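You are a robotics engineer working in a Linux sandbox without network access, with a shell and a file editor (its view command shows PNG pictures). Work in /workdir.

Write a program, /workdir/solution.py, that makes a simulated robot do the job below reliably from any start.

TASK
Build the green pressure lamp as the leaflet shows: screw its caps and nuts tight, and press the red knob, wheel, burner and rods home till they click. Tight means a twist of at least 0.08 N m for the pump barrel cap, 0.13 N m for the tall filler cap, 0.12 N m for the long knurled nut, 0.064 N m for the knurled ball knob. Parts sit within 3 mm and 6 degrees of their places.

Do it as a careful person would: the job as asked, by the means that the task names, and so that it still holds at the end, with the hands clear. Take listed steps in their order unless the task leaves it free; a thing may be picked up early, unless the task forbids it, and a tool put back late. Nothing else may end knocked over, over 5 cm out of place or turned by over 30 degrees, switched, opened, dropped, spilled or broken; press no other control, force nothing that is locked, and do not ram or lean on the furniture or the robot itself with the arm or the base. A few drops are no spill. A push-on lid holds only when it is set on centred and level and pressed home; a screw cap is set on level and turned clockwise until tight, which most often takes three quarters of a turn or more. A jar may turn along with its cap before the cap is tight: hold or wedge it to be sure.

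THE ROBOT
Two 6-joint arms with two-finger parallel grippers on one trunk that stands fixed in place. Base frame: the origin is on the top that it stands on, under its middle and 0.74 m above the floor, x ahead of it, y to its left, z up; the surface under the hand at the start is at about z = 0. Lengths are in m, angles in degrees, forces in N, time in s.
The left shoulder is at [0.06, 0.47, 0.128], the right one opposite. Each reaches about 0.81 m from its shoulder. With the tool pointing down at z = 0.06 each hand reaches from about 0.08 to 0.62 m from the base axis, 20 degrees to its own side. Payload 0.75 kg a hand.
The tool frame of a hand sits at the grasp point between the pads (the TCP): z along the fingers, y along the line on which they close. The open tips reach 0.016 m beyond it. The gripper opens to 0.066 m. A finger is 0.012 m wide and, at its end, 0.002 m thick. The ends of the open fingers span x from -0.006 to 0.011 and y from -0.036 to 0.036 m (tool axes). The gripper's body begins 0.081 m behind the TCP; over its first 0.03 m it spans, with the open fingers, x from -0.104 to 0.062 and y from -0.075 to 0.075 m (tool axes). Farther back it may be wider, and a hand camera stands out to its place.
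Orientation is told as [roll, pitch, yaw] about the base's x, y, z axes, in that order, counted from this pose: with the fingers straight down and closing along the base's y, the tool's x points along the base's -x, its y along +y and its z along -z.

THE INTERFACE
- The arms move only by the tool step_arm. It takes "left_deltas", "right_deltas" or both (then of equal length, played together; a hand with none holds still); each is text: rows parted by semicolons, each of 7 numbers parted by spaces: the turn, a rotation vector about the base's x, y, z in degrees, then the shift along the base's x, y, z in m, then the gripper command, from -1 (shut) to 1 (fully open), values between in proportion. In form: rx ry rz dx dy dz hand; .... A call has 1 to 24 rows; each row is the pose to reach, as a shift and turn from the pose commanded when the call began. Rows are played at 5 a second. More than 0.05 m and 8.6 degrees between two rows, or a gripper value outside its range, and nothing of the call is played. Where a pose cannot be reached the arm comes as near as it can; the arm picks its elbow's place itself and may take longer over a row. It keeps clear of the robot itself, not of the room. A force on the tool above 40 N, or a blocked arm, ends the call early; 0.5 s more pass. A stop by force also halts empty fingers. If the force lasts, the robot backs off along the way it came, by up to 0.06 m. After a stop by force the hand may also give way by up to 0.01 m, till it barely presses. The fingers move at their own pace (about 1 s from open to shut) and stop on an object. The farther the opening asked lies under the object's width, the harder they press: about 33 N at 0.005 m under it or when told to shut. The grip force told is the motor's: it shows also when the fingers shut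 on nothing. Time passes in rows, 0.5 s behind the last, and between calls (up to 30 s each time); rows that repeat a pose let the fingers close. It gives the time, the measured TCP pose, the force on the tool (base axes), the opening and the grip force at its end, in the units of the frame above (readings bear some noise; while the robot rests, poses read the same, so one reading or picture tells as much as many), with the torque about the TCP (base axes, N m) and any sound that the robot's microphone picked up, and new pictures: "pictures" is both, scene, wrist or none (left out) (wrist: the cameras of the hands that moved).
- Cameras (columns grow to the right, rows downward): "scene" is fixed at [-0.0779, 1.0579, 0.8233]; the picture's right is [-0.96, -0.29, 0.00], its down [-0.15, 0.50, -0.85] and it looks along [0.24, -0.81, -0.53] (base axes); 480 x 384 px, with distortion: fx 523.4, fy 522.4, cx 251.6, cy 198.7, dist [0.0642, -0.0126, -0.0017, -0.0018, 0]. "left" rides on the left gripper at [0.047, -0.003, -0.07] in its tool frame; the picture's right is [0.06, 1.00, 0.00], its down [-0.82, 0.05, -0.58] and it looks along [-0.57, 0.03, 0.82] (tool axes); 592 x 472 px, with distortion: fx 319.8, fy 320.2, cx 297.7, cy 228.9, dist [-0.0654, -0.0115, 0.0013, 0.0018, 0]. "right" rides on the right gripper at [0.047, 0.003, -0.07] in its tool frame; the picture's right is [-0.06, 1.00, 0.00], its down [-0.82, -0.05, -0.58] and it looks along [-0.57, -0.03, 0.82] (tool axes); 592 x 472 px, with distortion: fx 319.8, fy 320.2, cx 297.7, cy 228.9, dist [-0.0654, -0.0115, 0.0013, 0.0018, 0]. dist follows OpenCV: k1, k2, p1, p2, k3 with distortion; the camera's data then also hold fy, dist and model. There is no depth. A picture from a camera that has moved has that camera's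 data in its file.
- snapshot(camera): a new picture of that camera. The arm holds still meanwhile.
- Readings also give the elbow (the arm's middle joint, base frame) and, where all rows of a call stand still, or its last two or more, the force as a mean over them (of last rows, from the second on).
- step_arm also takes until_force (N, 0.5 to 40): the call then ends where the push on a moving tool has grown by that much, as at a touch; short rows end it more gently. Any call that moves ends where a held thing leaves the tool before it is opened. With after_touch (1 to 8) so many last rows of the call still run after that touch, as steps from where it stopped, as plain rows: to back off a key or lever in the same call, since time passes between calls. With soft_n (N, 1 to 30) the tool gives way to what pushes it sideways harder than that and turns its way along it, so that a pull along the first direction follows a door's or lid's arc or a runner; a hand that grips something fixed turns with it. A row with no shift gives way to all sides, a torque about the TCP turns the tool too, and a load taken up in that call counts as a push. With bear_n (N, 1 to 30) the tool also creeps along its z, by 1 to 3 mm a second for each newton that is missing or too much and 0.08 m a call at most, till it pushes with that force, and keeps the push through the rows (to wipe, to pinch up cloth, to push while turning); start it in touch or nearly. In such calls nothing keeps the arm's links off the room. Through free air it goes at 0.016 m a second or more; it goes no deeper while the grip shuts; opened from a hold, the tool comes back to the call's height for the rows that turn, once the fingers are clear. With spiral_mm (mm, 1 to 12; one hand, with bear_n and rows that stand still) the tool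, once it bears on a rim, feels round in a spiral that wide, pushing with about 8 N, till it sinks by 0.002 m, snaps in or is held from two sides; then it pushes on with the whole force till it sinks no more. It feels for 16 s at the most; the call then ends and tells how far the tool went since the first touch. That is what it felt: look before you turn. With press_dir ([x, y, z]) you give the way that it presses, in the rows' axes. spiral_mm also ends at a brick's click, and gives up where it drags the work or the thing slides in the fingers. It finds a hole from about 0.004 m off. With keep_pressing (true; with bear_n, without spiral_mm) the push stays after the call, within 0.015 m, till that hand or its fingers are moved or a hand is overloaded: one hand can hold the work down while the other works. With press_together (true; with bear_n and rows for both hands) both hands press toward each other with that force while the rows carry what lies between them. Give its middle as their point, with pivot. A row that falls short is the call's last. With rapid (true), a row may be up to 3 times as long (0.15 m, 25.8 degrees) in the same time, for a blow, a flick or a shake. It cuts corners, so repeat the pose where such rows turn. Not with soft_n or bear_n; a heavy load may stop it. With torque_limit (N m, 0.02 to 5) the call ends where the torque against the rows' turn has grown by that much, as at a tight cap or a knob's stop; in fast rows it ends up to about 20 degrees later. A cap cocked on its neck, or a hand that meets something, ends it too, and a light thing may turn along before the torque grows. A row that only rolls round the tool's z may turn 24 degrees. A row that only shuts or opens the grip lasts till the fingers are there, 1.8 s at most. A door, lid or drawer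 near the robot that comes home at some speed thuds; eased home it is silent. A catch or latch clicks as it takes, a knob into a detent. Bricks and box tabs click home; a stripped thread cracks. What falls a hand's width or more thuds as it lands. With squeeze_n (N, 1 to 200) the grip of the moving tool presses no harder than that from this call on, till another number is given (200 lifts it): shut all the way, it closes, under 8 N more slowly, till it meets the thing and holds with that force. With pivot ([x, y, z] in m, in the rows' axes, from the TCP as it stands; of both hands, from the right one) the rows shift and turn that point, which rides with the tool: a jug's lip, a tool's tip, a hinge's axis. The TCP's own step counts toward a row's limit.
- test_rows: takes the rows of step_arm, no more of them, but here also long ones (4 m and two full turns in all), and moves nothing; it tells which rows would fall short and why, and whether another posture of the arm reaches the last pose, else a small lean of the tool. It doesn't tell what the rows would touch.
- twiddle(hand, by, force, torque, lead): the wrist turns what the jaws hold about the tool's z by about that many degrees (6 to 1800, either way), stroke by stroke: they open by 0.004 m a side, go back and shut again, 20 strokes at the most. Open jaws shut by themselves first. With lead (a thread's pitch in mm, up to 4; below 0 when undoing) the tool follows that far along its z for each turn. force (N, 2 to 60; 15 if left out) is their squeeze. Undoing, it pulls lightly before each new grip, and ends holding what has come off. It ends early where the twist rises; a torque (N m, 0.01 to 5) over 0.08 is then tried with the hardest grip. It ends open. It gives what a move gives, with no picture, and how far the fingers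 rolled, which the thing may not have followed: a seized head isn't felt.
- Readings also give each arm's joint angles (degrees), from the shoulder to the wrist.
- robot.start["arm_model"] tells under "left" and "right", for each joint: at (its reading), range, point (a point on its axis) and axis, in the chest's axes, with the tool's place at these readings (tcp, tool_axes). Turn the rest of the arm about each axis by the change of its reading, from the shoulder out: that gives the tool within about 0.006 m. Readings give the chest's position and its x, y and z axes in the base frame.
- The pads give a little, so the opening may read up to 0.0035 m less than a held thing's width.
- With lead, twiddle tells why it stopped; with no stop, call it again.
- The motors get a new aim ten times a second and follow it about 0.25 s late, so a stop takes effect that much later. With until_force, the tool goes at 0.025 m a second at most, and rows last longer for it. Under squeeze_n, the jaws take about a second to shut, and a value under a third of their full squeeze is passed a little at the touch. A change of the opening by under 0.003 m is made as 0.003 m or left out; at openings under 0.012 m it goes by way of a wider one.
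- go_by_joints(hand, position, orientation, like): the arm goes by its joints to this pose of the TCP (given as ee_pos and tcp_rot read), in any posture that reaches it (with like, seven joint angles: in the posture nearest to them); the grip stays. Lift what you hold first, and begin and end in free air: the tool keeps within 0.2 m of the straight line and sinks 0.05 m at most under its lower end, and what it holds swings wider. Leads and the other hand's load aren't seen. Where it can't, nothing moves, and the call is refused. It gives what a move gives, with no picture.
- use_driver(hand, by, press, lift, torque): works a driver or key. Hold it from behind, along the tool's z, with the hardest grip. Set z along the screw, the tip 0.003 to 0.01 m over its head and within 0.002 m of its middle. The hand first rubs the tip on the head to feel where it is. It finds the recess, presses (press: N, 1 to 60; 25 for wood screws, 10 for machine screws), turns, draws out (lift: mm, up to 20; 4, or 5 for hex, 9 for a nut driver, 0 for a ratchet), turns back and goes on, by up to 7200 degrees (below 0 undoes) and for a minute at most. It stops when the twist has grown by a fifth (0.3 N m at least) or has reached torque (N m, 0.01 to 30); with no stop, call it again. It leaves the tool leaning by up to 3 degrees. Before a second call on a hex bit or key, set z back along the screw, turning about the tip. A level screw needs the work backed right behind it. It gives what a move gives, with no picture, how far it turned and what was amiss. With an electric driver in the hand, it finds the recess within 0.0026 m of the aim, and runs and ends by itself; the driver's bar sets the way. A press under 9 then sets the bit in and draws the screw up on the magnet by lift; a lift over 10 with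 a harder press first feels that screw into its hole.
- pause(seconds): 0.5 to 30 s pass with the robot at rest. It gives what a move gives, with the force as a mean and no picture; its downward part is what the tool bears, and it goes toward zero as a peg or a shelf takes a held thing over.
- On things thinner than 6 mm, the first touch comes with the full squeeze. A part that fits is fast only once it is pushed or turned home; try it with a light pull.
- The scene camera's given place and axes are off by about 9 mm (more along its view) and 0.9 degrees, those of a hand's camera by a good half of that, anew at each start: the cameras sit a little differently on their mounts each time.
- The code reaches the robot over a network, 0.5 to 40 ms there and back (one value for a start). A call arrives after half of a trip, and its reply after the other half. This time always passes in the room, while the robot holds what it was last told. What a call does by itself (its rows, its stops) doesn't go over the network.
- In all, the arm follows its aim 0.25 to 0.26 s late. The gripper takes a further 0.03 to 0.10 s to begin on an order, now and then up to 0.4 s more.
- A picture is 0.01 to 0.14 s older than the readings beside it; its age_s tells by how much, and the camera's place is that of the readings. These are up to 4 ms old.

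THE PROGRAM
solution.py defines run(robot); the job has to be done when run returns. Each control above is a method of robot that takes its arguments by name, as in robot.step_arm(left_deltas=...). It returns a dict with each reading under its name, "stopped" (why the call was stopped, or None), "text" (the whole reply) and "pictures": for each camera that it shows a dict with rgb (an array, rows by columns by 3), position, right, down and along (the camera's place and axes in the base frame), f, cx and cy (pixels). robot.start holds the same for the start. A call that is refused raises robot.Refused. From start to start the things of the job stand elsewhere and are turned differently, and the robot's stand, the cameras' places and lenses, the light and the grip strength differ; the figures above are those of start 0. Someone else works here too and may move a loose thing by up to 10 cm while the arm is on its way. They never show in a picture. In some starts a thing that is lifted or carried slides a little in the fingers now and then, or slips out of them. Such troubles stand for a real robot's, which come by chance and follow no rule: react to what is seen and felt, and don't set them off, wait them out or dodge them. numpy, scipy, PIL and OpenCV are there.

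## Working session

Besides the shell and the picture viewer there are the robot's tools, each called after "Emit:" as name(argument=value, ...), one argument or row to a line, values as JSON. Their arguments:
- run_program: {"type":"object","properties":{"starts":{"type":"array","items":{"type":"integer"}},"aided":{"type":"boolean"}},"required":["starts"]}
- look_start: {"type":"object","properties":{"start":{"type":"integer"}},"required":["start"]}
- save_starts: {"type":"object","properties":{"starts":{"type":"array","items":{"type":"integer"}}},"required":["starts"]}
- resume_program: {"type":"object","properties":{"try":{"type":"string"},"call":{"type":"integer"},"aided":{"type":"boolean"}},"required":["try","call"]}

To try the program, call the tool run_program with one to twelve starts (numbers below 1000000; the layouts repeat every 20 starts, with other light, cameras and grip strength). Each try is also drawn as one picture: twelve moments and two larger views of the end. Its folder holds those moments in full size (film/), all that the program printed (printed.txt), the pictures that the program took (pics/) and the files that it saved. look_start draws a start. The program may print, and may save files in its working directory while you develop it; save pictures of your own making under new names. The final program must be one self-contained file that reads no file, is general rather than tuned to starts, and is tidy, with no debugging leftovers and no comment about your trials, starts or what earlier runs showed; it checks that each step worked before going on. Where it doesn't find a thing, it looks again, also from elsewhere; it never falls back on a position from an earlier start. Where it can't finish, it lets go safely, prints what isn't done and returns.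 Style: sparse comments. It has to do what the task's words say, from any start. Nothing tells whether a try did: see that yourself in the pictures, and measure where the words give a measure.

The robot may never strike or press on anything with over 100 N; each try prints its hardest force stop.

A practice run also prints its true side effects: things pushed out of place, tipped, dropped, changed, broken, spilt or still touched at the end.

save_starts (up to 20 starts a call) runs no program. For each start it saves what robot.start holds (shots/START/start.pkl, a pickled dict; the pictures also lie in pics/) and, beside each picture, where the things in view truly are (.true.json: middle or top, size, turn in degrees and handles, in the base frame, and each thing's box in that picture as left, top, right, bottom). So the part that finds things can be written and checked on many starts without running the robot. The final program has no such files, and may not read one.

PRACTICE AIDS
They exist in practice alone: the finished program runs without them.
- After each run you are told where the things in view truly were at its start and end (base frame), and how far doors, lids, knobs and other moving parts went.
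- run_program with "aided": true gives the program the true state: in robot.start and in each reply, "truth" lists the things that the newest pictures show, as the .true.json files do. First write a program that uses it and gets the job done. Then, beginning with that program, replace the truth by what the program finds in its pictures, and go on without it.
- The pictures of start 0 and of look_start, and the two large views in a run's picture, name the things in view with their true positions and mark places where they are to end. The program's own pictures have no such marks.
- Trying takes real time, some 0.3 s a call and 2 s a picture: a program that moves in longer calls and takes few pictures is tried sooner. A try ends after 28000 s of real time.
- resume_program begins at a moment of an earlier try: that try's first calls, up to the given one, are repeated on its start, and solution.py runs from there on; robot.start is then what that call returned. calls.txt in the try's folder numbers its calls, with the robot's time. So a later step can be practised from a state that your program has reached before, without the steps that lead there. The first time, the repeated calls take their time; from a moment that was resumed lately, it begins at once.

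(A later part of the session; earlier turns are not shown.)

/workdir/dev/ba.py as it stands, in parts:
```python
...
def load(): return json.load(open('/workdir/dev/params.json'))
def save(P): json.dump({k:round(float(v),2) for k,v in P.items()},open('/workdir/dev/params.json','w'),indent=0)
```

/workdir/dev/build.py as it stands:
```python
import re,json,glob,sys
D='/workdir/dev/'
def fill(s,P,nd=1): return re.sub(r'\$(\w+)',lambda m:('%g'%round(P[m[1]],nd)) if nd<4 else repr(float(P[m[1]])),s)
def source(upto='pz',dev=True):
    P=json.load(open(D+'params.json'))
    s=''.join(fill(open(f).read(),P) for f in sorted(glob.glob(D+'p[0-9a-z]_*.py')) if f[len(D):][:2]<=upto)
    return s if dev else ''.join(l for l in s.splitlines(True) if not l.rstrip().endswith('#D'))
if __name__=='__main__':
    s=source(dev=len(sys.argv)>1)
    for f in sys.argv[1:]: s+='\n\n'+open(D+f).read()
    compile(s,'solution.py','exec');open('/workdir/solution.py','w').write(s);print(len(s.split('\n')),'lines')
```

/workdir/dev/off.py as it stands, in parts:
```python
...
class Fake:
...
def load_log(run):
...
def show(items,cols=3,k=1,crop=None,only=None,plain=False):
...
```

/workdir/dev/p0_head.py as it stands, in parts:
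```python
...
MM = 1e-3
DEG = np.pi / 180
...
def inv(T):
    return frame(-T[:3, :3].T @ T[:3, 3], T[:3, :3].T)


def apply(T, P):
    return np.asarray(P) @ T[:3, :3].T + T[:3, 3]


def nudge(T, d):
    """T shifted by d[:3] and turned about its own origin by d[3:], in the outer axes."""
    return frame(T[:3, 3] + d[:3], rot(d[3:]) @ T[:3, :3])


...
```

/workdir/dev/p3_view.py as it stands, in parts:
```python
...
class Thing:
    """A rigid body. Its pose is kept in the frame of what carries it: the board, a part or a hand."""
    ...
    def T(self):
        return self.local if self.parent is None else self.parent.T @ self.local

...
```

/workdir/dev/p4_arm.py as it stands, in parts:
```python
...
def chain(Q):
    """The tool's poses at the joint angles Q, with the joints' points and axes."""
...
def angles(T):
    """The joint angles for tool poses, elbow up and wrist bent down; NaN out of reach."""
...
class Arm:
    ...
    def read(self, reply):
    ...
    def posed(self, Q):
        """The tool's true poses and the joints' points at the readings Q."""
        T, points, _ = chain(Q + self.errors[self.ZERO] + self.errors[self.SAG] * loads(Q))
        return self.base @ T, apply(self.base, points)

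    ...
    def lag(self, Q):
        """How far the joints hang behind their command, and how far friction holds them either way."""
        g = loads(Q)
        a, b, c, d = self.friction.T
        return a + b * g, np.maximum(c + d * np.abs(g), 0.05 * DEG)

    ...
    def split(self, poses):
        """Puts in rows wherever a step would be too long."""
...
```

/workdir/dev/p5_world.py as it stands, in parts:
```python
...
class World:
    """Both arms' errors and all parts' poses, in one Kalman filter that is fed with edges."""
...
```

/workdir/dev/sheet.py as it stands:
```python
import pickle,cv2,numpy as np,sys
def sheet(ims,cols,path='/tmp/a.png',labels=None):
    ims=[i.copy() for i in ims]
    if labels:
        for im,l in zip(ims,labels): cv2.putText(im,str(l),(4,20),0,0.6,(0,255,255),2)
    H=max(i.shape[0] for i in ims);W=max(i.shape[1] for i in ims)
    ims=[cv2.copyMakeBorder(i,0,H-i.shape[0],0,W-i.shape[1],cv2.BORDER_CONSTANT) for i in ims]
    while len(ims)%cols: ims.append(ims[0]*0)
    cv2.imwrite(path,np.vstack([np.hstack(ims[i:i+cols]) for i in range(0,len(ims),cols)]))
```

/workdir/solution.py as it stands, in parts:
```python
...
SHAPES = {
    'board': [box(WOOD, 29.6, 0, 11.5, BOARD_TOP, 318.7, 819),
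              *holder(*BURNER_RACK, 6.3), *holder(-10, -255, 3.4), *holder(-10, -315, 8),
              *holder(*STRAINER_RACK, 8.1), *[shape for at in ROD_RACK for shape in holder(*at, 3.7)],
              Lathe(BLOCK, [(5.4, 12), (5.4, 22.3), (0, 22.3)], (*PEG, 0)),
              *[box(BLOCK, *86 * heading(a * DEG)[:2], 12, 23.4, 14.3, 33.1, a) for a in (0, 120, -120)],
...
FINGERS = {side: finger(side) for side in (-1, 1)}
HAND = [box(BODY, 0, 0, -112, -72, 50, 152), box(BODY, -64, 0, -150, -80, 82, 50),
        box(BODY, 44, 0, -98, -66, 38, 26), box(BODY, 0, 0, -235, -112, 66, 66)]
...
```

View /tmp/a.png

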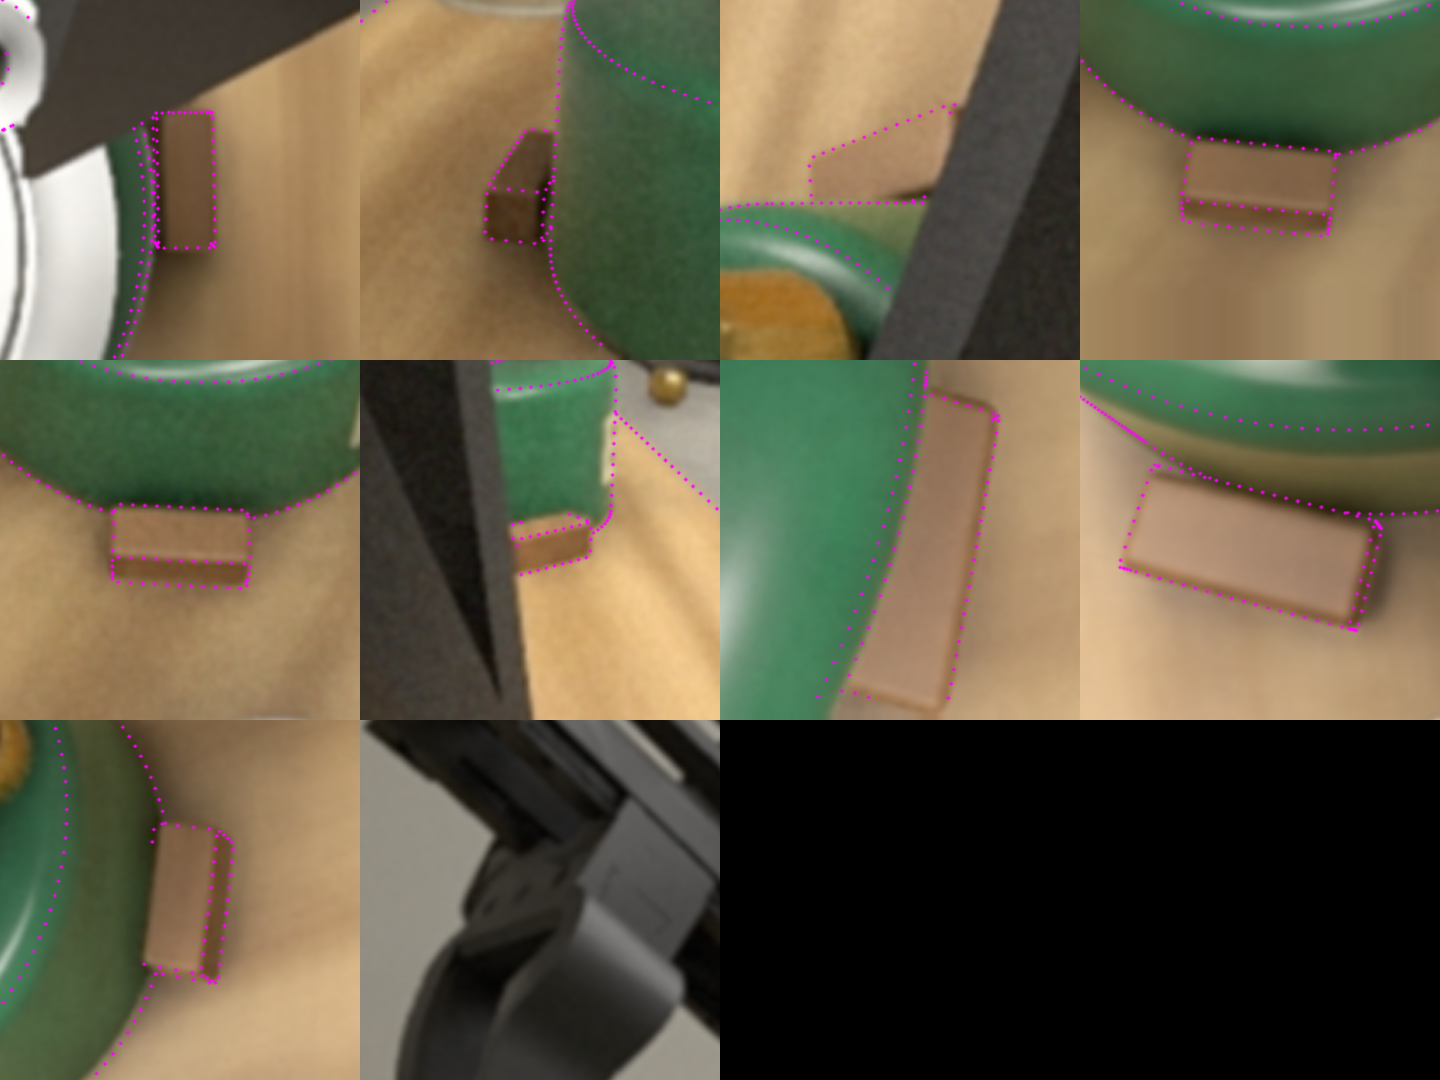

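```bash
cd /workdir/dev; cat > /tmp/v.py <<'E'
from ba import *
P=pickle.load(open('/tmp/P.pkl','rb'));P['cl_a']=120;P.pop('ba_R2',0);save(P)
E
OMP_NUM_THREADS=1 PYTHONPATH=$PYTHONPATH:. python /tmp/v.py; R=015 /tmp/seg 44 "ring" | grep -v "creep\| fit " | cut -c1-200 | tail -32; for s in 45 46 50; do echo == $s; grep -v "creep\| fit \|  turn\|  press " ../runs/015_start$s/out.txt | tail -n 400 | awk '/STEP rod/{n=0} {a[n++]=$0} END{for(i=0;i<n&&i<34;i++)print a[i]}' | cut -c1-170; done
```

```text
1672/1703    observe ring True (-46.3 164.1 5.8|1.6 -0.7 47.2) local (-46.3 164.1 5.8|1.6 -0.7 47.2)
1672/1703 TROUBLE no grasp serves for the ring 
1674/1709   inspect ring [0.] [0.] [0.03] (-46.3 164.1 5.8|1.6 -0.7 47.2)
1674/1709   inspect ring [0.] [0.] [0.03] (-46.3 164.1 5.8|1.6 -0.7 47.2)
1674/1709   inspect ring [0.] [0.] [0.03] (-46.3 164.1 5.8|1.6 -0.7 47.2)
1674/1709   inspect ring [0.] [0.] [0.03] (-46.3 164.1 5.8|1.6 -0.7 47.2)
1674/1709   inspect ring [0.] [0.] [0.03] (-46.3 164.1 5.8|1.6 -0.7 47.2)
1674/1709   inspect ring [0.] [0.] [0.03] (-46.3 164.1 5.8|1.6 -0.7 47.2)
1677/1721   inspect ring [0.44] [348.] [0.17] (-45.4 165.0 6.9|0.1 2.0 47.2)
1679/1727   inspect ring [0.43] [505.] [0.16] (-44.9 165.6 4.8|1.7 -0.7 47.2)
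1679/1727 TROUBLE no grasp serves for the ring 
1681/1733   inspect ring [0.] [0.] [0.03] (-44.9 165.6 4.8|1.7 -0.7 47.2)
1681/1733   inspect ring [0.] [0.] [0.03] (-44.9 165.6 4.8|1.7 -0.7 47.2)
1681/1733   inspect ring [0.] [0.] [0.03] (-44.9 165.6 4.8|1.7 -0.7 47.2)
1681/1733   inspect ring [0.] [0.] [0.03] (-44.9 165.6 4.8|1.7 -0.7 47.2)
1681/1733   inspect ring [0.] [0.] [0.03] (-44.9 165.6 4.8|1.7 -0.7 47.2)
1681/1733   inspect ring [0.] [0.] [0.03] (-44.9 165.6 4.8|1.7 -0.7 47.2)
1683/1737   inspect ring [0.6] [309.] [0.33] (-45.0 165.1 4.7|1.5 -0.6 47.2)
1685/1741   inspect ring [0.43] [508.] [0.16] (-44.9 165.4 5.1|1.7 -0.9 47.2)
1685/1741 TROUBLE no grasp serves for the ring 
1687/1746   inspect ring [0.] [0.] [0.03] (-44.9 165.4 5.1|1.7 -0.9 47.2)
1687/1746   inspect ring [0.] [0.] [0.03] (-44.9 165.4 5.1|1.7 -0.9 47.2)
1687/1746   inspect ring [0.] [0.] [0.03] (-44.9 165.4 5.1|1.7 -0.9 47.2)
1687/1746   inspect ring [0.] [0.] [0.03] (-44.9 165.4 5.1|1.7 -0.9 47.2)
1687/1746   inspect ring [0.] [0.] [0.03] (-44.9 165.4 5.1|1.7 -0.9 47.2)
1687/1746   inspect ring [0.] [0.] [0.03] (-44.9 165.4 5.1|1.7 -0.9 47.2)
1689/1752   inspect ring [0.6] [310.] [0.33] (-45.0 165.2 4.5|1.6 -0.6 47.2)
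1691/1754   inspect ring [0.43] [507.] [0.16] (-44.9 165.5 4.9|1.8 -0.8 47.2)
1691/1754 TROUBLE no grasp serves for the ring 
1693/1760 RESULT ring False 170s (-44.9 165.5 4.9|1.8 -0.8 47.2) []
1693/1760 CHECKPOINT ring
1695/1769 END wall 2914 cpu 221
== 45
1119/1084 STEP rod 1
1119/1084   plan rod 1 left to tank (42.0 -42.0 114.0|0.0 0.0 0.0) cost 5.6 = 1.9 + 3.7 lean -50 turn 285>75 [ -51.   39.   50.  -43.   73. -107.] total 5.6
1119/1084   watch 59 best 1.92 own 0.16 far 0.16
1132/1101    at grasp (-2.3 0.4 1.4|0.2 -0.2 0.0)
1133/1102    gripped opening 6.1 [-0.5  0.6  5.7]
1136/1104    observe rod 1 True (7.1 385.0 59.0|-0.3 0.1 -0.1) local (-49.7 0.1 56.2|82.4 107.4 38.3)
1140/1112    observe rod 1 True (31.9 -50.1 153.9|-0.3 -0.6 140.5) local (-49.8 -0.3 54.7|82.2 107.1 39.0)
1145/1114    observe rod 1 True (30.9 -51.7 143.1|0.1 0.4 140.4) local (-49.6 -0.3 54.8|82.3 107.2 38.9)
1150/1117    observe rod 1 True (30.6 -52.1 138.1|0.6 -0.7 140.5) local (-49.6 -0.3 54.8|82.3 107.2 38.9)
1154/1120    gate 0 (30.1 -50.5 135.1|1.1 -1.4 140.0) off [-0.39  0.85 -0.05]
1160/1126    down (30.4 -52.5 126.8|1.1 -1.2 138.8) short 0.7 [ 0.7 -3.7 10.7]
1165/1129    observe rod 1 True (30.3 -51.6 129.0|1.7 -5.5 138.1) local (41.7 -43.5 116.8|2.0 -5.7 147.7)
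1167/1131   inspect rod 1 [0.64 0.42] [122. 121.] [0.38 0.09] (30.4 -49.9 127.4|2.4 -8.3 138.0)
1169/1134   inspect rod 1 [0.65 0.51] [224. 218.] [0.38 0.18] (30.4 -50.7 126.9|2.0 -7.2 138.0)
1169/1134   hold left cost 6.8 lean -60 turn 300 angle 0 [ -51.6    29.53   66.36  -50.34   55.3  -106.88]
1169/1134   hold right cost 1.7 lean 10 turn 285 angle 0 [51.68 16.43 67.9   3.76 86.24 -9.33]
1169/1134   watch 52 best 2.80 own 0.22 far 0.20
1179/1146    at grasp (0.3 0.0 1.3|-0.4 0.1 -0.0)
1180/1147    gripped opening 3.4 [3.8 5.  0.5]
1196/1158    observe rod 1 False (40.5 -50.1 126.6|0.9 -2.3 143.7) local (42.4 -43.0 114.5|0.8 -2.4 147.7)
1196/1158 TROUBLE the rod 1 does not click 
1200/1163   inspect rod 1 [0.27 0.23] [126. 121.] [-0.  -0.1] (36.2 -47.8 126.0|2.9 -5.9 143.6)
1202/1166   inspect rod 1 [0.31 0.3 ] [251. 242.] [ 0.04 -0.03] (37.1 -55.4 124.7|-0.3 1.0 143.6)
1202/1166 TROUBLE the rod 1 is not where it was 
1210/1177   find rod 1 0.03 (-16.7 78.2 123.6|26.1 82.4 -28.4) rod 1 0.00 (64.1 34.1 125.5|-114.3 23.0 115.3) rod 1 -0.04 (-15.1 64.6 126.6|19.0 85.3 -20.1)
1216/1205   find rod 1 0.01 (-45.0 71.0 128.0|47.3 77.5 -49.7) rod 1 -0.03 (-32.8 50.8 130.7|9.7 90.1 -9.6) rod 1 -0.04 (59.1 33.8 129.8|-121.8 6.5 126.3)
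1224/1239   find rod 1 0.05 (238.3 51.6 4.1|-67.8 67.4 70.5) rod 1 0.04 (238.8 101.8 5.3|70.4 68.9 -70.0) rod 1 0.03 (238.0 124.1 7.5|71.0 70.7 -68.4)
1226/1258   inspect rod 1 [0.53 0.6 ] [112. 106.] [0.23 0.3 ] (239.1 144.3 5.7|70.1 68.0 -70.8)
1229/1265   inspect rod 1 [0.52 0.54] [206. 196.] [0.22 0.23] (239.1 144.9 5.7|70.3 69.1 -69.8)
1229/1265 TROUBLE no grasp serves for the rod 1 
1233/1268   inspect rod 1 [0.62 0.57] [106. 114.] [0.31 0.28] (240.0 143.8 3.9|66.0 -68.9 68.4)
1235/1269   inspect rod 1 [0.54 0.53] [196. 204.] [0.23 0.23] (239.3 144.8 5.1|68.2 -69.8 68.3)
1235/1269 TROUBLE no grasp serves for the rod 1 
1239/1273   inspect rod 1 [0.54 0.54] [106. 114.] [0.23 0.24] (236.5 51.4 7.1|-73.3 -70.8 -69.1)
== 46
1122/1124 STEP rod 1
1122/1124   plan rod 1 left to tank (42.0 -42.0 114.0|0.0 0.0 0.0) cost 6.1 = 2.6 + 3.6 lean -60 turn 285>75 [ -44.   40.   54.  -59.   63. -100.] total 6.1
1122/1124   watch 55 best 2.00 own 0.33 far 0.16
1135/1147    at grasp (-1.4 0.1 0.7|0.1 -0.0 -0.2)
1136/1148    gripped opening 4.8 [-1.4  0.4  1.8]
1139/1150    observe rod 1 True (6.1 384.0 58.6|-0.3 -0.2 -0.0) local (-58.7 0.5 44.5|76.0 98.9 44.1)
1143/1158    observe rod 1 True (42.5 -48.2 151.8|0.7 -0.7 148.5) local (-59.2 0.8 43.6|75.6 98.4 44.1)
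1148/1161    observe rod 1 True (43.7 -48.5 144.3|-0.2 0.8 148.4) local (-58.8 0.8 43.7|75.8 98.7 44.0)
1153/1164    observe rod 1 True (42.4 -48.3 139.1|1.1 -0.2 148.3) local (-58.6 0.9 43.7|75.8 98.7 43.9)
1157/1167    gate 0 (43.5 -48.4 137.2|0.1 -0.7 147.9) off [ 0.41 -0.18  2.04]
1166/1174    down (43.6 -48.9 125.1|1.6 0.8 146.7) short -1.2 [ 3.9 -3.1 10.5]
1169/1178    >> step_arm None heard: thud
1171/1178    observe rod 1 False (44.4 -48.0 125.2|1.6 0.9 146.9) local (44.1 -42.6 112.9|1.4 0.7 148.6)
1174/1186   inspect rod 1 [0.18 0.19] [129. 125.] [-0.09 -0.14] (39.4 -46.1 126.4|8.0 1.9 146.7)
1177/1197   inspect rod 1 [0.19 0.2 ] [248. 252.] [-0.08 -0.13] (40.5 -48.8 124.6|7.7 3.8 146.7)
1177/1197 TROUBLE the rod 1 is not where it was 
1185/1212   find rod 1 0.05 (48.7 42.1 130.5|-127.0 2.1 125.7) rod 1 -0.02 (-36.8 45.8 129.0|3.7 87.4 -3.8) rod 1 -0.06 (65.3 15.0 134.1|-122.3 15.4 117.2)
1191/1239   find rod 1 0.00 (53.4 30.6 134.7|114.8 21.2 -116.8) rod 1 -0.00 (59.9 30.3 128.6|-118.9 14.1 121.2) rod 1 -0.01 (5.3 385.2 9.0|1.1 1.0 -0.0)
1198/1269   find rod 1 0.09 (230.2 63.4 4.5|-70.3 65.3 73.6) rod 1 0.08 (230.6 50.8 4.6|-70.4 65.8 73.2) rod 1 0.07 (231.8 32.9 3.9|-70.2 65.3 73.6)
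1200/1288   inspect rod 1 [0.56 0.61] [140. 138.] [0.27 0.31] (225.2 155.5 5.9|67.4 70.3 -67.6)
1202/1291   inspect rod 1 [0.56 0.57] [232. 232.] [0.26 0.27] (225.0 155.5 6.2|67.4 70.1 -67.7)
1202/1291 TROUBLE no grasp serves for the rod 1 
1206/1294   inspect rod 1 [0.64 0.56] [138. 144.] [0.33 0.26] (226.4 154.2 3.9|68.4 -67.1 71.2)
1208/1295   inspect rod 1 [0.59 0.55] [232. 232.] [0.29 0.25] (225.4 154.6 5.5|70.3 -67.8 71.1)
1208/1295 TROUBLE no grasp serves for the rod 1 
1212/1297   inspect rod 1 [0.61 0.54] [136. 140.] [0.31 0.24] (226.7 153.7 3.5|69.9 -67.5 71.3)
1214/1298   inspect rod 1 [0.56 0.54] [232. 232.] [0.26 0.24] (224.6 155.4 7.4|72.2 -68.5 71.0)
1214/1298 TROUBLE no grasp serves for the rod 1 
1218/1301   inspect rod 1 [0.62 0.55] [136. 142.] [0.31 0.26] (226.0 154.0 4.3|69.5 -67.5 71.2)
1220/1302   inspect rod 1 [0.58 0.55] [232. 230.] [0.28 0.25] (224.2 155.6 7.5|72.2 -68.6 70.9)
1220/1302 TROUBLE no grasp serves for the rod 1 
1222/1304 RESULT rod 1 False 179s (224.2 155.6 7.5|72.2 -68.6 70.9) ['heard: thud']
1222/1304 CHECKPOINT rod 1
1224/1312 END wall 2134 cpu 166
== 50
1224/1215 STEP rod 2
1224/1215   plan rod 2 left to tank (-42.0 -42.0 114.0|0.0 0.0 0.0) cost 6.5 = 0.5 + 5.9 lean -20 turn 30>150 [-74.  35.  44.  13.  87. 142.] total 6.5
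1224/1215   watch 53 best 2.10 own 0.33 far 0.16
1235/1232    at grasp (-0.4 0.3 1.3|0.3 0.0 -0.3)
1236/1233    gripped opening 5.9 [-2.3 -0.5  2.3]
1239/1235    observe rod 2 True (-28.7 340.7 58.6|0.5 0.2 -0.1) local (-22.7 -0.5 73.7|-41.7 153.9 -7.4)
1243/1244    observe rod 2 True (-43.4 -36.2 156.2|-1.4 -0.2 113.6) local (-21.5 -0.6 74.0|-41.9 154.9 -7.0)
1248/1251    observe rod 2 True (-45.3 -44.8 152.7|-5.1 1.2 113.7) local (-17.0 -0.1 77.0|-42.8 158.5 -6.2)
1253/1258    observe rod 2 True (-46.8 -40.9 152.2|-2.0 1.9 114.3) local (-15.2 0.6 77.0|-42.9 159.9 -6.4)
1255/1262    >> step_arm stopped in row 3 (left hand): the force on the tool passed its limit at 41 N (the readings are from after the stop); the commanded pose is now th
1255/1262 TROUBLE the left arm was stopped 
1256/1263    >> step_arm None stops so far: 1, the hardest at 41 N
1257/1264    >> step_arm None stops so far: 1, the hardest at 41 N
1257/1264   plan rod 2 left to tank (-42.0 42.0 114.0|0.0 0.0 0.0) cost 1.7 = 0.0 + 1.7 lean -170 turn 0>45 [ -60.   22.   65.  -10.   85. -129.] total 6.9
1257/1264   watch 51 best 2.57 own 0.26 far 0.26
1258/1271    >> step_arm None stops so far: 1, the hardest at 41 N
1259/1273    >> step_arm None stops so far: 1, the hardest at 41 N
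1260/1279    >> step_arm None stops so far: 1, the hardest at 41 N
1261/1284    >> step_arm None stops so far: 1, the hardest at 41 N
1262/1285    >> go_by_joints None stops so far: 1, the hardest at 41 N
1264/1285    observe rod 2 True (-40.5 46.7 166.2|0.2 0.7 37.9) local (-16.2 0.0 75.8|-42.6 159.0 -6.0)
1265/1288    >> step_arm None stops so far: 1, the hardest at 41 N
1266/1289    >> step_arm None stops so far: 1, the hardest at 41 N
1268/1289    observe rod 2 True (-40.3 44.0 142.7|0.2 0.4 37.6) local (-16.1 -0.0 76.0|-42.6 159.1 -5.9)
1269/1292    >> step_arm None stops so far: 1, the hardest at 41 N
1270/1292    >> step_arm None stops so far: 1, the hardest at 41 N
1271/1293    >> step_arm None stops so far: 1, the hardest at 41 N
1273/1293    observe rod 2 True (-40.6 44.3 140.6|-0.2 -0.3 37.6) local (-15.9 -0.0 75.9|-42.6 159.2 -5.9)
1274/1296    >> step_arm None stops so far: 1, the hardest at 41 N
1275/1296    >> step_arm None stops so far: 1, the hardest at 41 N
1275/1296    gate 0 (-40.7 44.3 137.6|-0.2 -0.3 37.7) off [-0.25 -0.02  2.34]
1276/1298    >> step_arm None stops so far: 1, the hardest at 41 N
1277/1300    >> step_arm None stops so far: 1, the hardest at 41 N
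1277/1300    down (-40.3 43.7 136.1|-1.7 -0.7 37.8) short 9.7 [ 3.  -5.1  9.7]
```

```bash
cd /workdir/dev; R=015 /tmp/seg 50 "rod 2" | grep -v " fit " | cut -c1-190 | sed -n '14,32p'; cat > /tmp/v.py <<'E'
from off import *
d,calls,fits=load_log('015_start50')
for n in(1241,1244,1245,1246,1249,1250,1251,1254,1255):
    r=calls[n][2];print(n,calls[n][0],r.get('left_joint angles'),r.get('left_force'))
print(calls[0][2]['arm_model']['left']['range'])
show([('015_start50',[1242,1243,1247,1248,1252,1253])],3,1.1)
E
OMP_NUM_THREADS=1 PYTHONPATH=$PYTHONPATH:. python /tmp/v.py
```

```text
1244/1248      creep [ -0.94   0.28 -10.91   0.96   0.49  -0.  ] [ 0.    1.04  0.   -0.18  0.23  0.  ] [-1.  1. -1. -1.  1. -1.] [-0.6 10.2  3. ]
1245/1249      creep [  0.89   3.53 -10.13   1.3    0.07  -0.18] [0.   0.93 0.   0.4  0.74 0.  ] [-1.  1. -1. -1.  1. -1.] [ 3.1 -3.2 15.7]
1248/1251    observe rod 2 True (-45.3 -44.8 152.7|-5.1 1.2 113.7) local (-17.0 -0.1 77.0|-42.8 158.5 -6.2)
1249/1254      creep [ -2.27   1.81 -12.34   1.46   0.32  -0.  ] [ 0.    1.13  0.   -0.32  0.63  0.  ] [ 1.  1. -1. -1.  1.  1.] [-2.4  9.6  7.8]
1250/1256      creep [ -1.87  -0.05 -12.22   1.06   0.15  -0.1 ] [ 0.    1.16  0.   -0.37  0.23  0.  ] [ 1.  1. -1. -1.  1.  1.] [-2.3 11.5 12.5]
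1253/1258    observe rod 2 True (-46.8 -40.9 152.2|-2.0 1.9 114.3) local (-15.2 0.6 77.0|-42.9 159.9 -6.4)
1253/1258      creep [ -1.79   1.62 -14.99   2.22   0.71  -0.01] [ 0.    1.41  0.   -0.24  0.59  0.  ] [ 1.  1. -1. -1.  1.  1.] [-0.9  6.6 20.4]
1254/1261      creep [  0.3    0.68 -14.29   1.84   0.32  -0.01] [0.05 1.39 0.   0.   0.23 0.16] [ 1.  1. -1. -1.  1.  1.] [-4.1 16.8 21.6]
1255/1262    >> step_arm stopped in row 3 (left hand): the force on the tool passed its limit at 41 N (the readings are from after the stop); the commanded pose is now the measured one stops
1255/1262 TROUBLE the left arm was stopped 
1256/1263    >> step_arm None stops so far: 1, the hardest at 41 N
1257/1264    >> step_arm None stops so far: 1, the hardest at 41 N
1257/1264   plan rod 2 left to tank (-42.0 42.0 114.0|0.0 0.0 0.0) cost 1.7 = 0.0 + 1.7 lean -170 turn 0>45 [ -60.   22.   65.  -10.   85. -129.] total 6.9
1257/1264   watch 51 best 2.57 own 0.26 far 0.26
1258/1271    >> step_arm None stops so far: 1, the hardest at 41 N
1259/1273    >> step_arm None stops so far: 1, the hardest at 41 N
1260/1279    >> step_arm None stops so far: 1, the hardest at 41 N
1261/1284    >> step_arm None stops so far: 1, the hardest at 41 N
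1262/1285    >> go_by_joints None stops so far: 1, the hardest at 41 N
1241 step_arm [73.6, 36.0, 0.0, 37.6, -14.3, 90.9, -143.0] [-1.3, 14.5, -4.3]
1244 step_arm [73.8, 36.4, 0.0, 37.0, -13.5, 91.1, -142.6] [-0.6, 10.2, 3.0]
1245 step_arm [73.8, 37.0, 0.0, 35.9, -13.1, 91.4, -142.3] [3.1, -3.2, 15.7]
1246 step_arm [74.0, 37.2, 0.0, 35.7, -13.7, 91.8, -142.3] [-1.0, 9.6, 11.7]
1249 step_arm [72.9, 42.3, 0.0, 25.5, -11.3, 99.3, -143.8] [-2.4, 9.6, 7.8]
1250 step_arm [72.8, 42.6, 0.0, 24.9, -11.3, 100.0, -143.8] [-2.3, 11.5, 12.5]
1251 step_arm [72.8, 42.7, 0.0, 24.8, -11.0, 100.1, -143.9] [-0.9, 6.6, 20.4]
1254 step_arm [72.8, 43.2, 0.0, 23.8, -10.8, 101.1, -143.9] [-4.1, 16.8, 21.6]
1255 step_arm [72.8, 43.1, 0.0, 23.8, -10.9, 100.7, -143.9] [-1.6, 8.8, -2.7]
[[-175.0, 175.0], [-104.0, 70.0], [0.0, 0.0], [2.0, 178.0], [-175.0, 175.0], [-105.0, 126.0], [-175.0, 175.0]]
```

View /tmp/a.png

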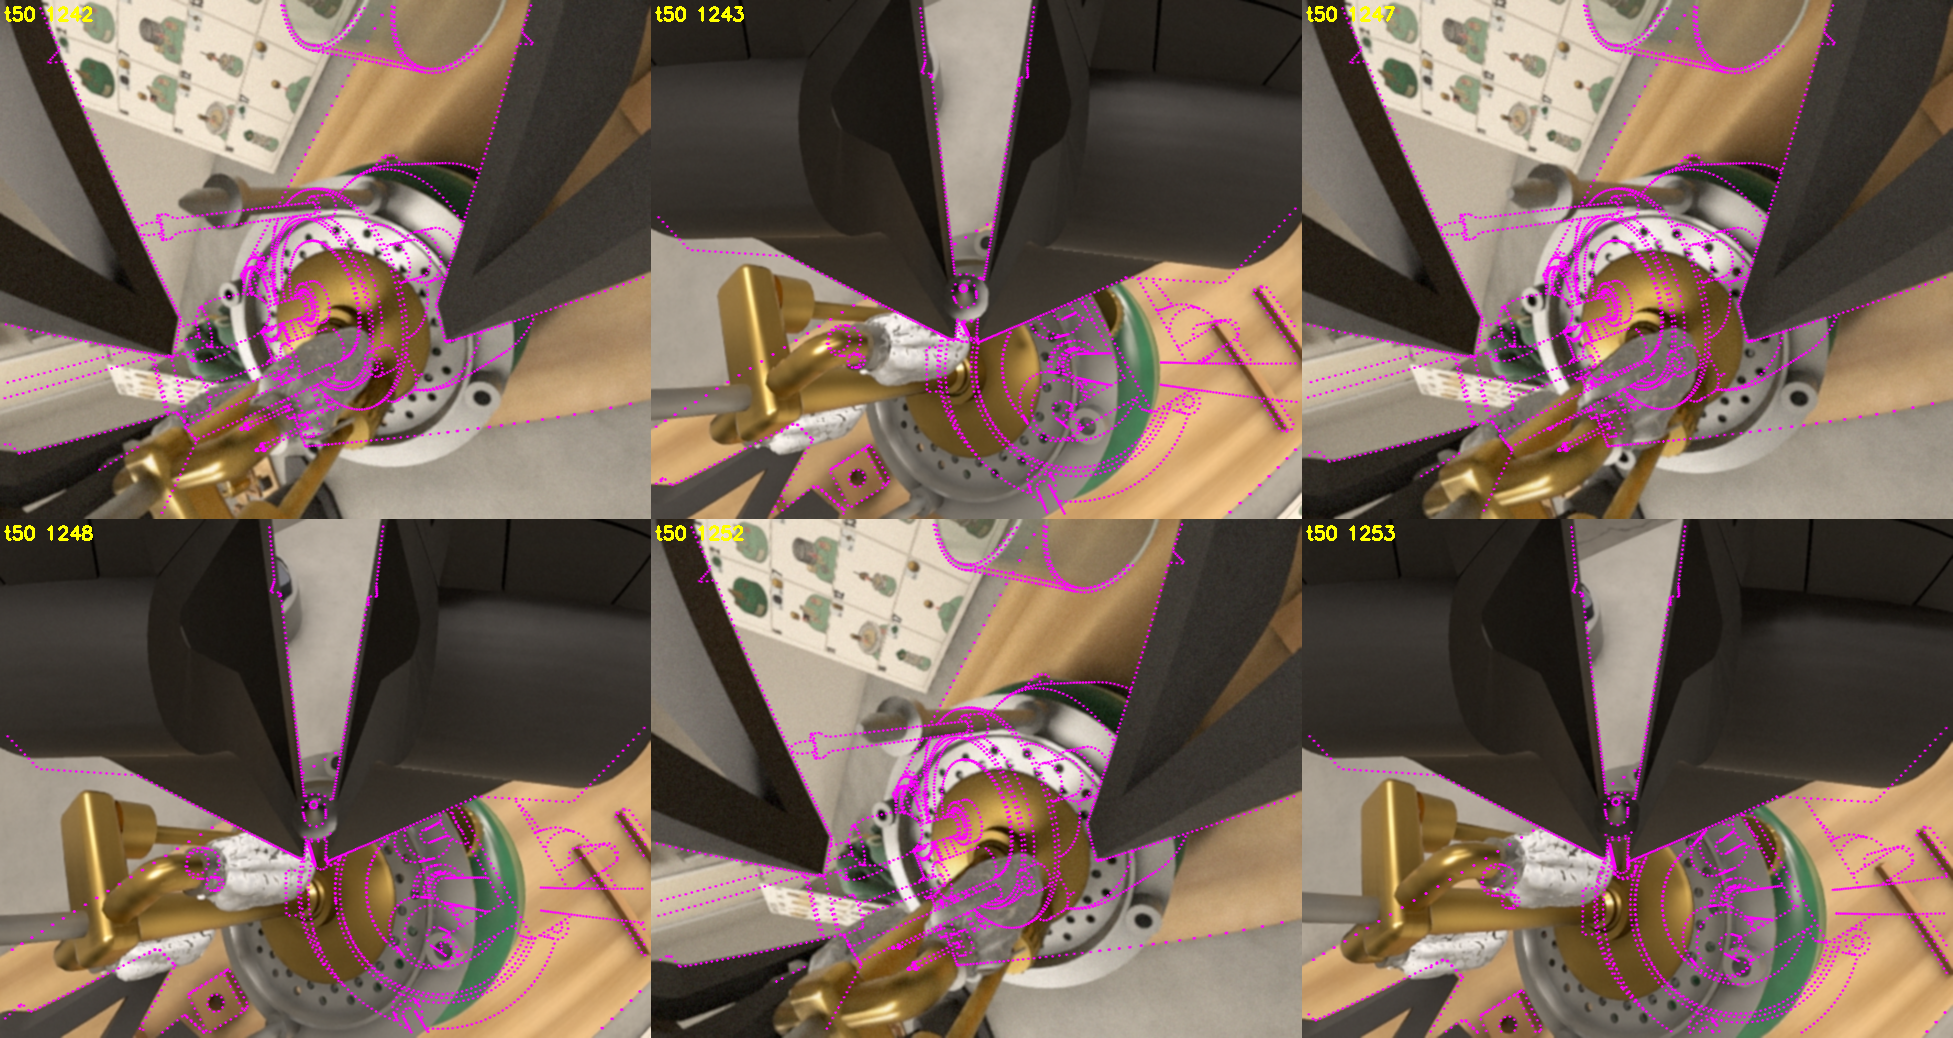

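```bash
cd /workdir/dev; cat > /tmp/v.py <<'E'
from off import *
d,calls,fits=load_log('015_start50')
f=fits[1239][-1];th={m:Thing(m,SHAPES[m.rstrip(' 1234')],T) for m,T in f['things'].items()}
Th=f['hand']['left'][0];loc=inv(Th)@th['rod 2'].T
w=World(Fake(calls[0][2]));a=w.left
ck=sorted(glob.glob(d+'/ck_*.pkl'),key=lambda f:abs(float(f.split('ck_')[1][:-4])-1215))[0]
a.errors=pickle.load(open(ck,'rb'))['arms']['left']['errors']
pts=[(n,apply(t.T,t.cloud)) for n,t in th.items() if n!='rod 2' and n!='board']
a.read(calls[1237][2]);cmd=chain(a.q+a.lag(a.q)[0])[0]
for n in(1240,1241):
    rows=[np.array(r.split(),float) for r in calls[n][1]['left_deltas'].split(';')];base=cmd
    for i,R in enumerate(rows):
        cmd=nudge(base,np.r_[R[3:6],R[:3]*DEG]);q=angles(cmd);q=q-a.lag(q)[0];T=a.posed(q)[0];o=[]
        for nm,hs,sh in(('hand',HAND,0),('f+',FINGERS[1],Y*.003),('f-',FINGERS[-1],-Y*.003)):
            for j,h in enumerate(hs):
                for m,P in pts:
                    p=apply(inv(T),P)-sh;dd=(h.planes[:,:3]@p.T+h.planes[:,3:]).max(0);o.append((dd.min()/MM,nm+str(j),m,p[dd.argmin()]/MM))
        R_=apply(T@loc,th['rod 2'].cloud)
        for m,P in pts: o.append((cKDTree(P).query(R_)[0].min()/MM,'rod',m,0))
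        o.sort(key=lambda x:x[0])
        if o[0][0]<30: print(n,i,T[:3,3]/MM,*['%.0f %s %s %s'%x for x in o[:2]])
    a.read(calls[n][2]);print('  actual',a.T[:3,3]/MM,a.force)
E
OMP_NUM_THREADS=1 PYTHONPATH=$PYTHONPATH:. python /tmp/v.py
```

```text
1240 23 [ 32.43 127.93 181.01] 24 hand1 burner [-129.36   28.59  -59.79] 38 rod filler cap 0
  actual [ 32.76 129.98 192.78] [-6.1  6.7 -4.1]
1241 0 [ 30.31 116.99 183.22] 13 hand1 burner [-117.14   37.89  -67.45] 28 rod filler cap 0
1241 1 [ 27.77 106.04 185.43] 19 rod filler cap 0 21 hand1 burner [-101.82   46.25  -60.52]
1241 2 [ 24.78  95.1  187.63] 11 rod plate 0 14 rod filler cap 0
1241 3 [ 21.34  84.21 189.82] 2 rod plate 0 12 rod filler cap 0
1241 4 [ 17.45  73.34 192.  ] 1 rod plate 0 14 f+1 burner [-37.99  33.49 -27.3 ]
1241 5 [ 13.12  62.56 194.17] 1 rod plate 0 6 hand0 burner [-31.32  64.41 -83.27]
1241 6 [  8.34  51.86 196.33] -9 hand0 burner [-15.76  56.71 -81.15] 1 rod plate 0
1241 7 [  3.12  41.28 198.49] -7 hand0 burner [ -4.55  49.83 -79.  ] -3 f+0 burner [-3.2   4.41 -1.63]
1241 8 [ -2.56  30.81 200.63] -5 f+0 burner [  5.42   8.79 -15.48] -4 hand0 burner [  8.58  41.17 -76.32]
1241 9 [ -8.69  20.5  202.75] -4 f+1 burner [ 18.23  23.55 -49.75] -4 f+0 burner [  8.34   9.13 -14.37]
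1241 10 [-15.25  10.35 204.86] -3 f+0 burner [ -2.4    8.39 -10.75] -2 f+1 burner [ 22.55  11.44 -43.12]
1241 11 [-22.25   0.39 206.95] -4 f+0 burner [-5.11  6.29 -9.86] -3 f-0 burner [ 9.67 -5.05 -6.67]
1241 12 [-29.69  -9.37 209.04] -4 f-0 burner [ -7.7   -9.66 -17.03] -1 f-0 generator [-1.73 -6.83 -2.81]
1241 13 [-37.56 -18.9  211.11] -4 f-0 burner [ -2.66  -8.74 -13.08] 7 rod plate 0
1241 14 [-45.85 -28.19 213.15] 1 rod plate 0 8 f-0 burner [ -2.06 -20.58 -10.92]
1241 15 [-51.61 -34.23 214.5 ] 2 rod plate 0 16 f-0 burner [ -2.92 -28.59  -9.47]
1241 16 [-54.55 -37.2  215.18] 3 rod plate 0 15 hand0 burner [ 39.78 -60.1  -56.89]
  actual [-48.84 -32.92 233.19] [-1.3 14.5 -4.3]
```

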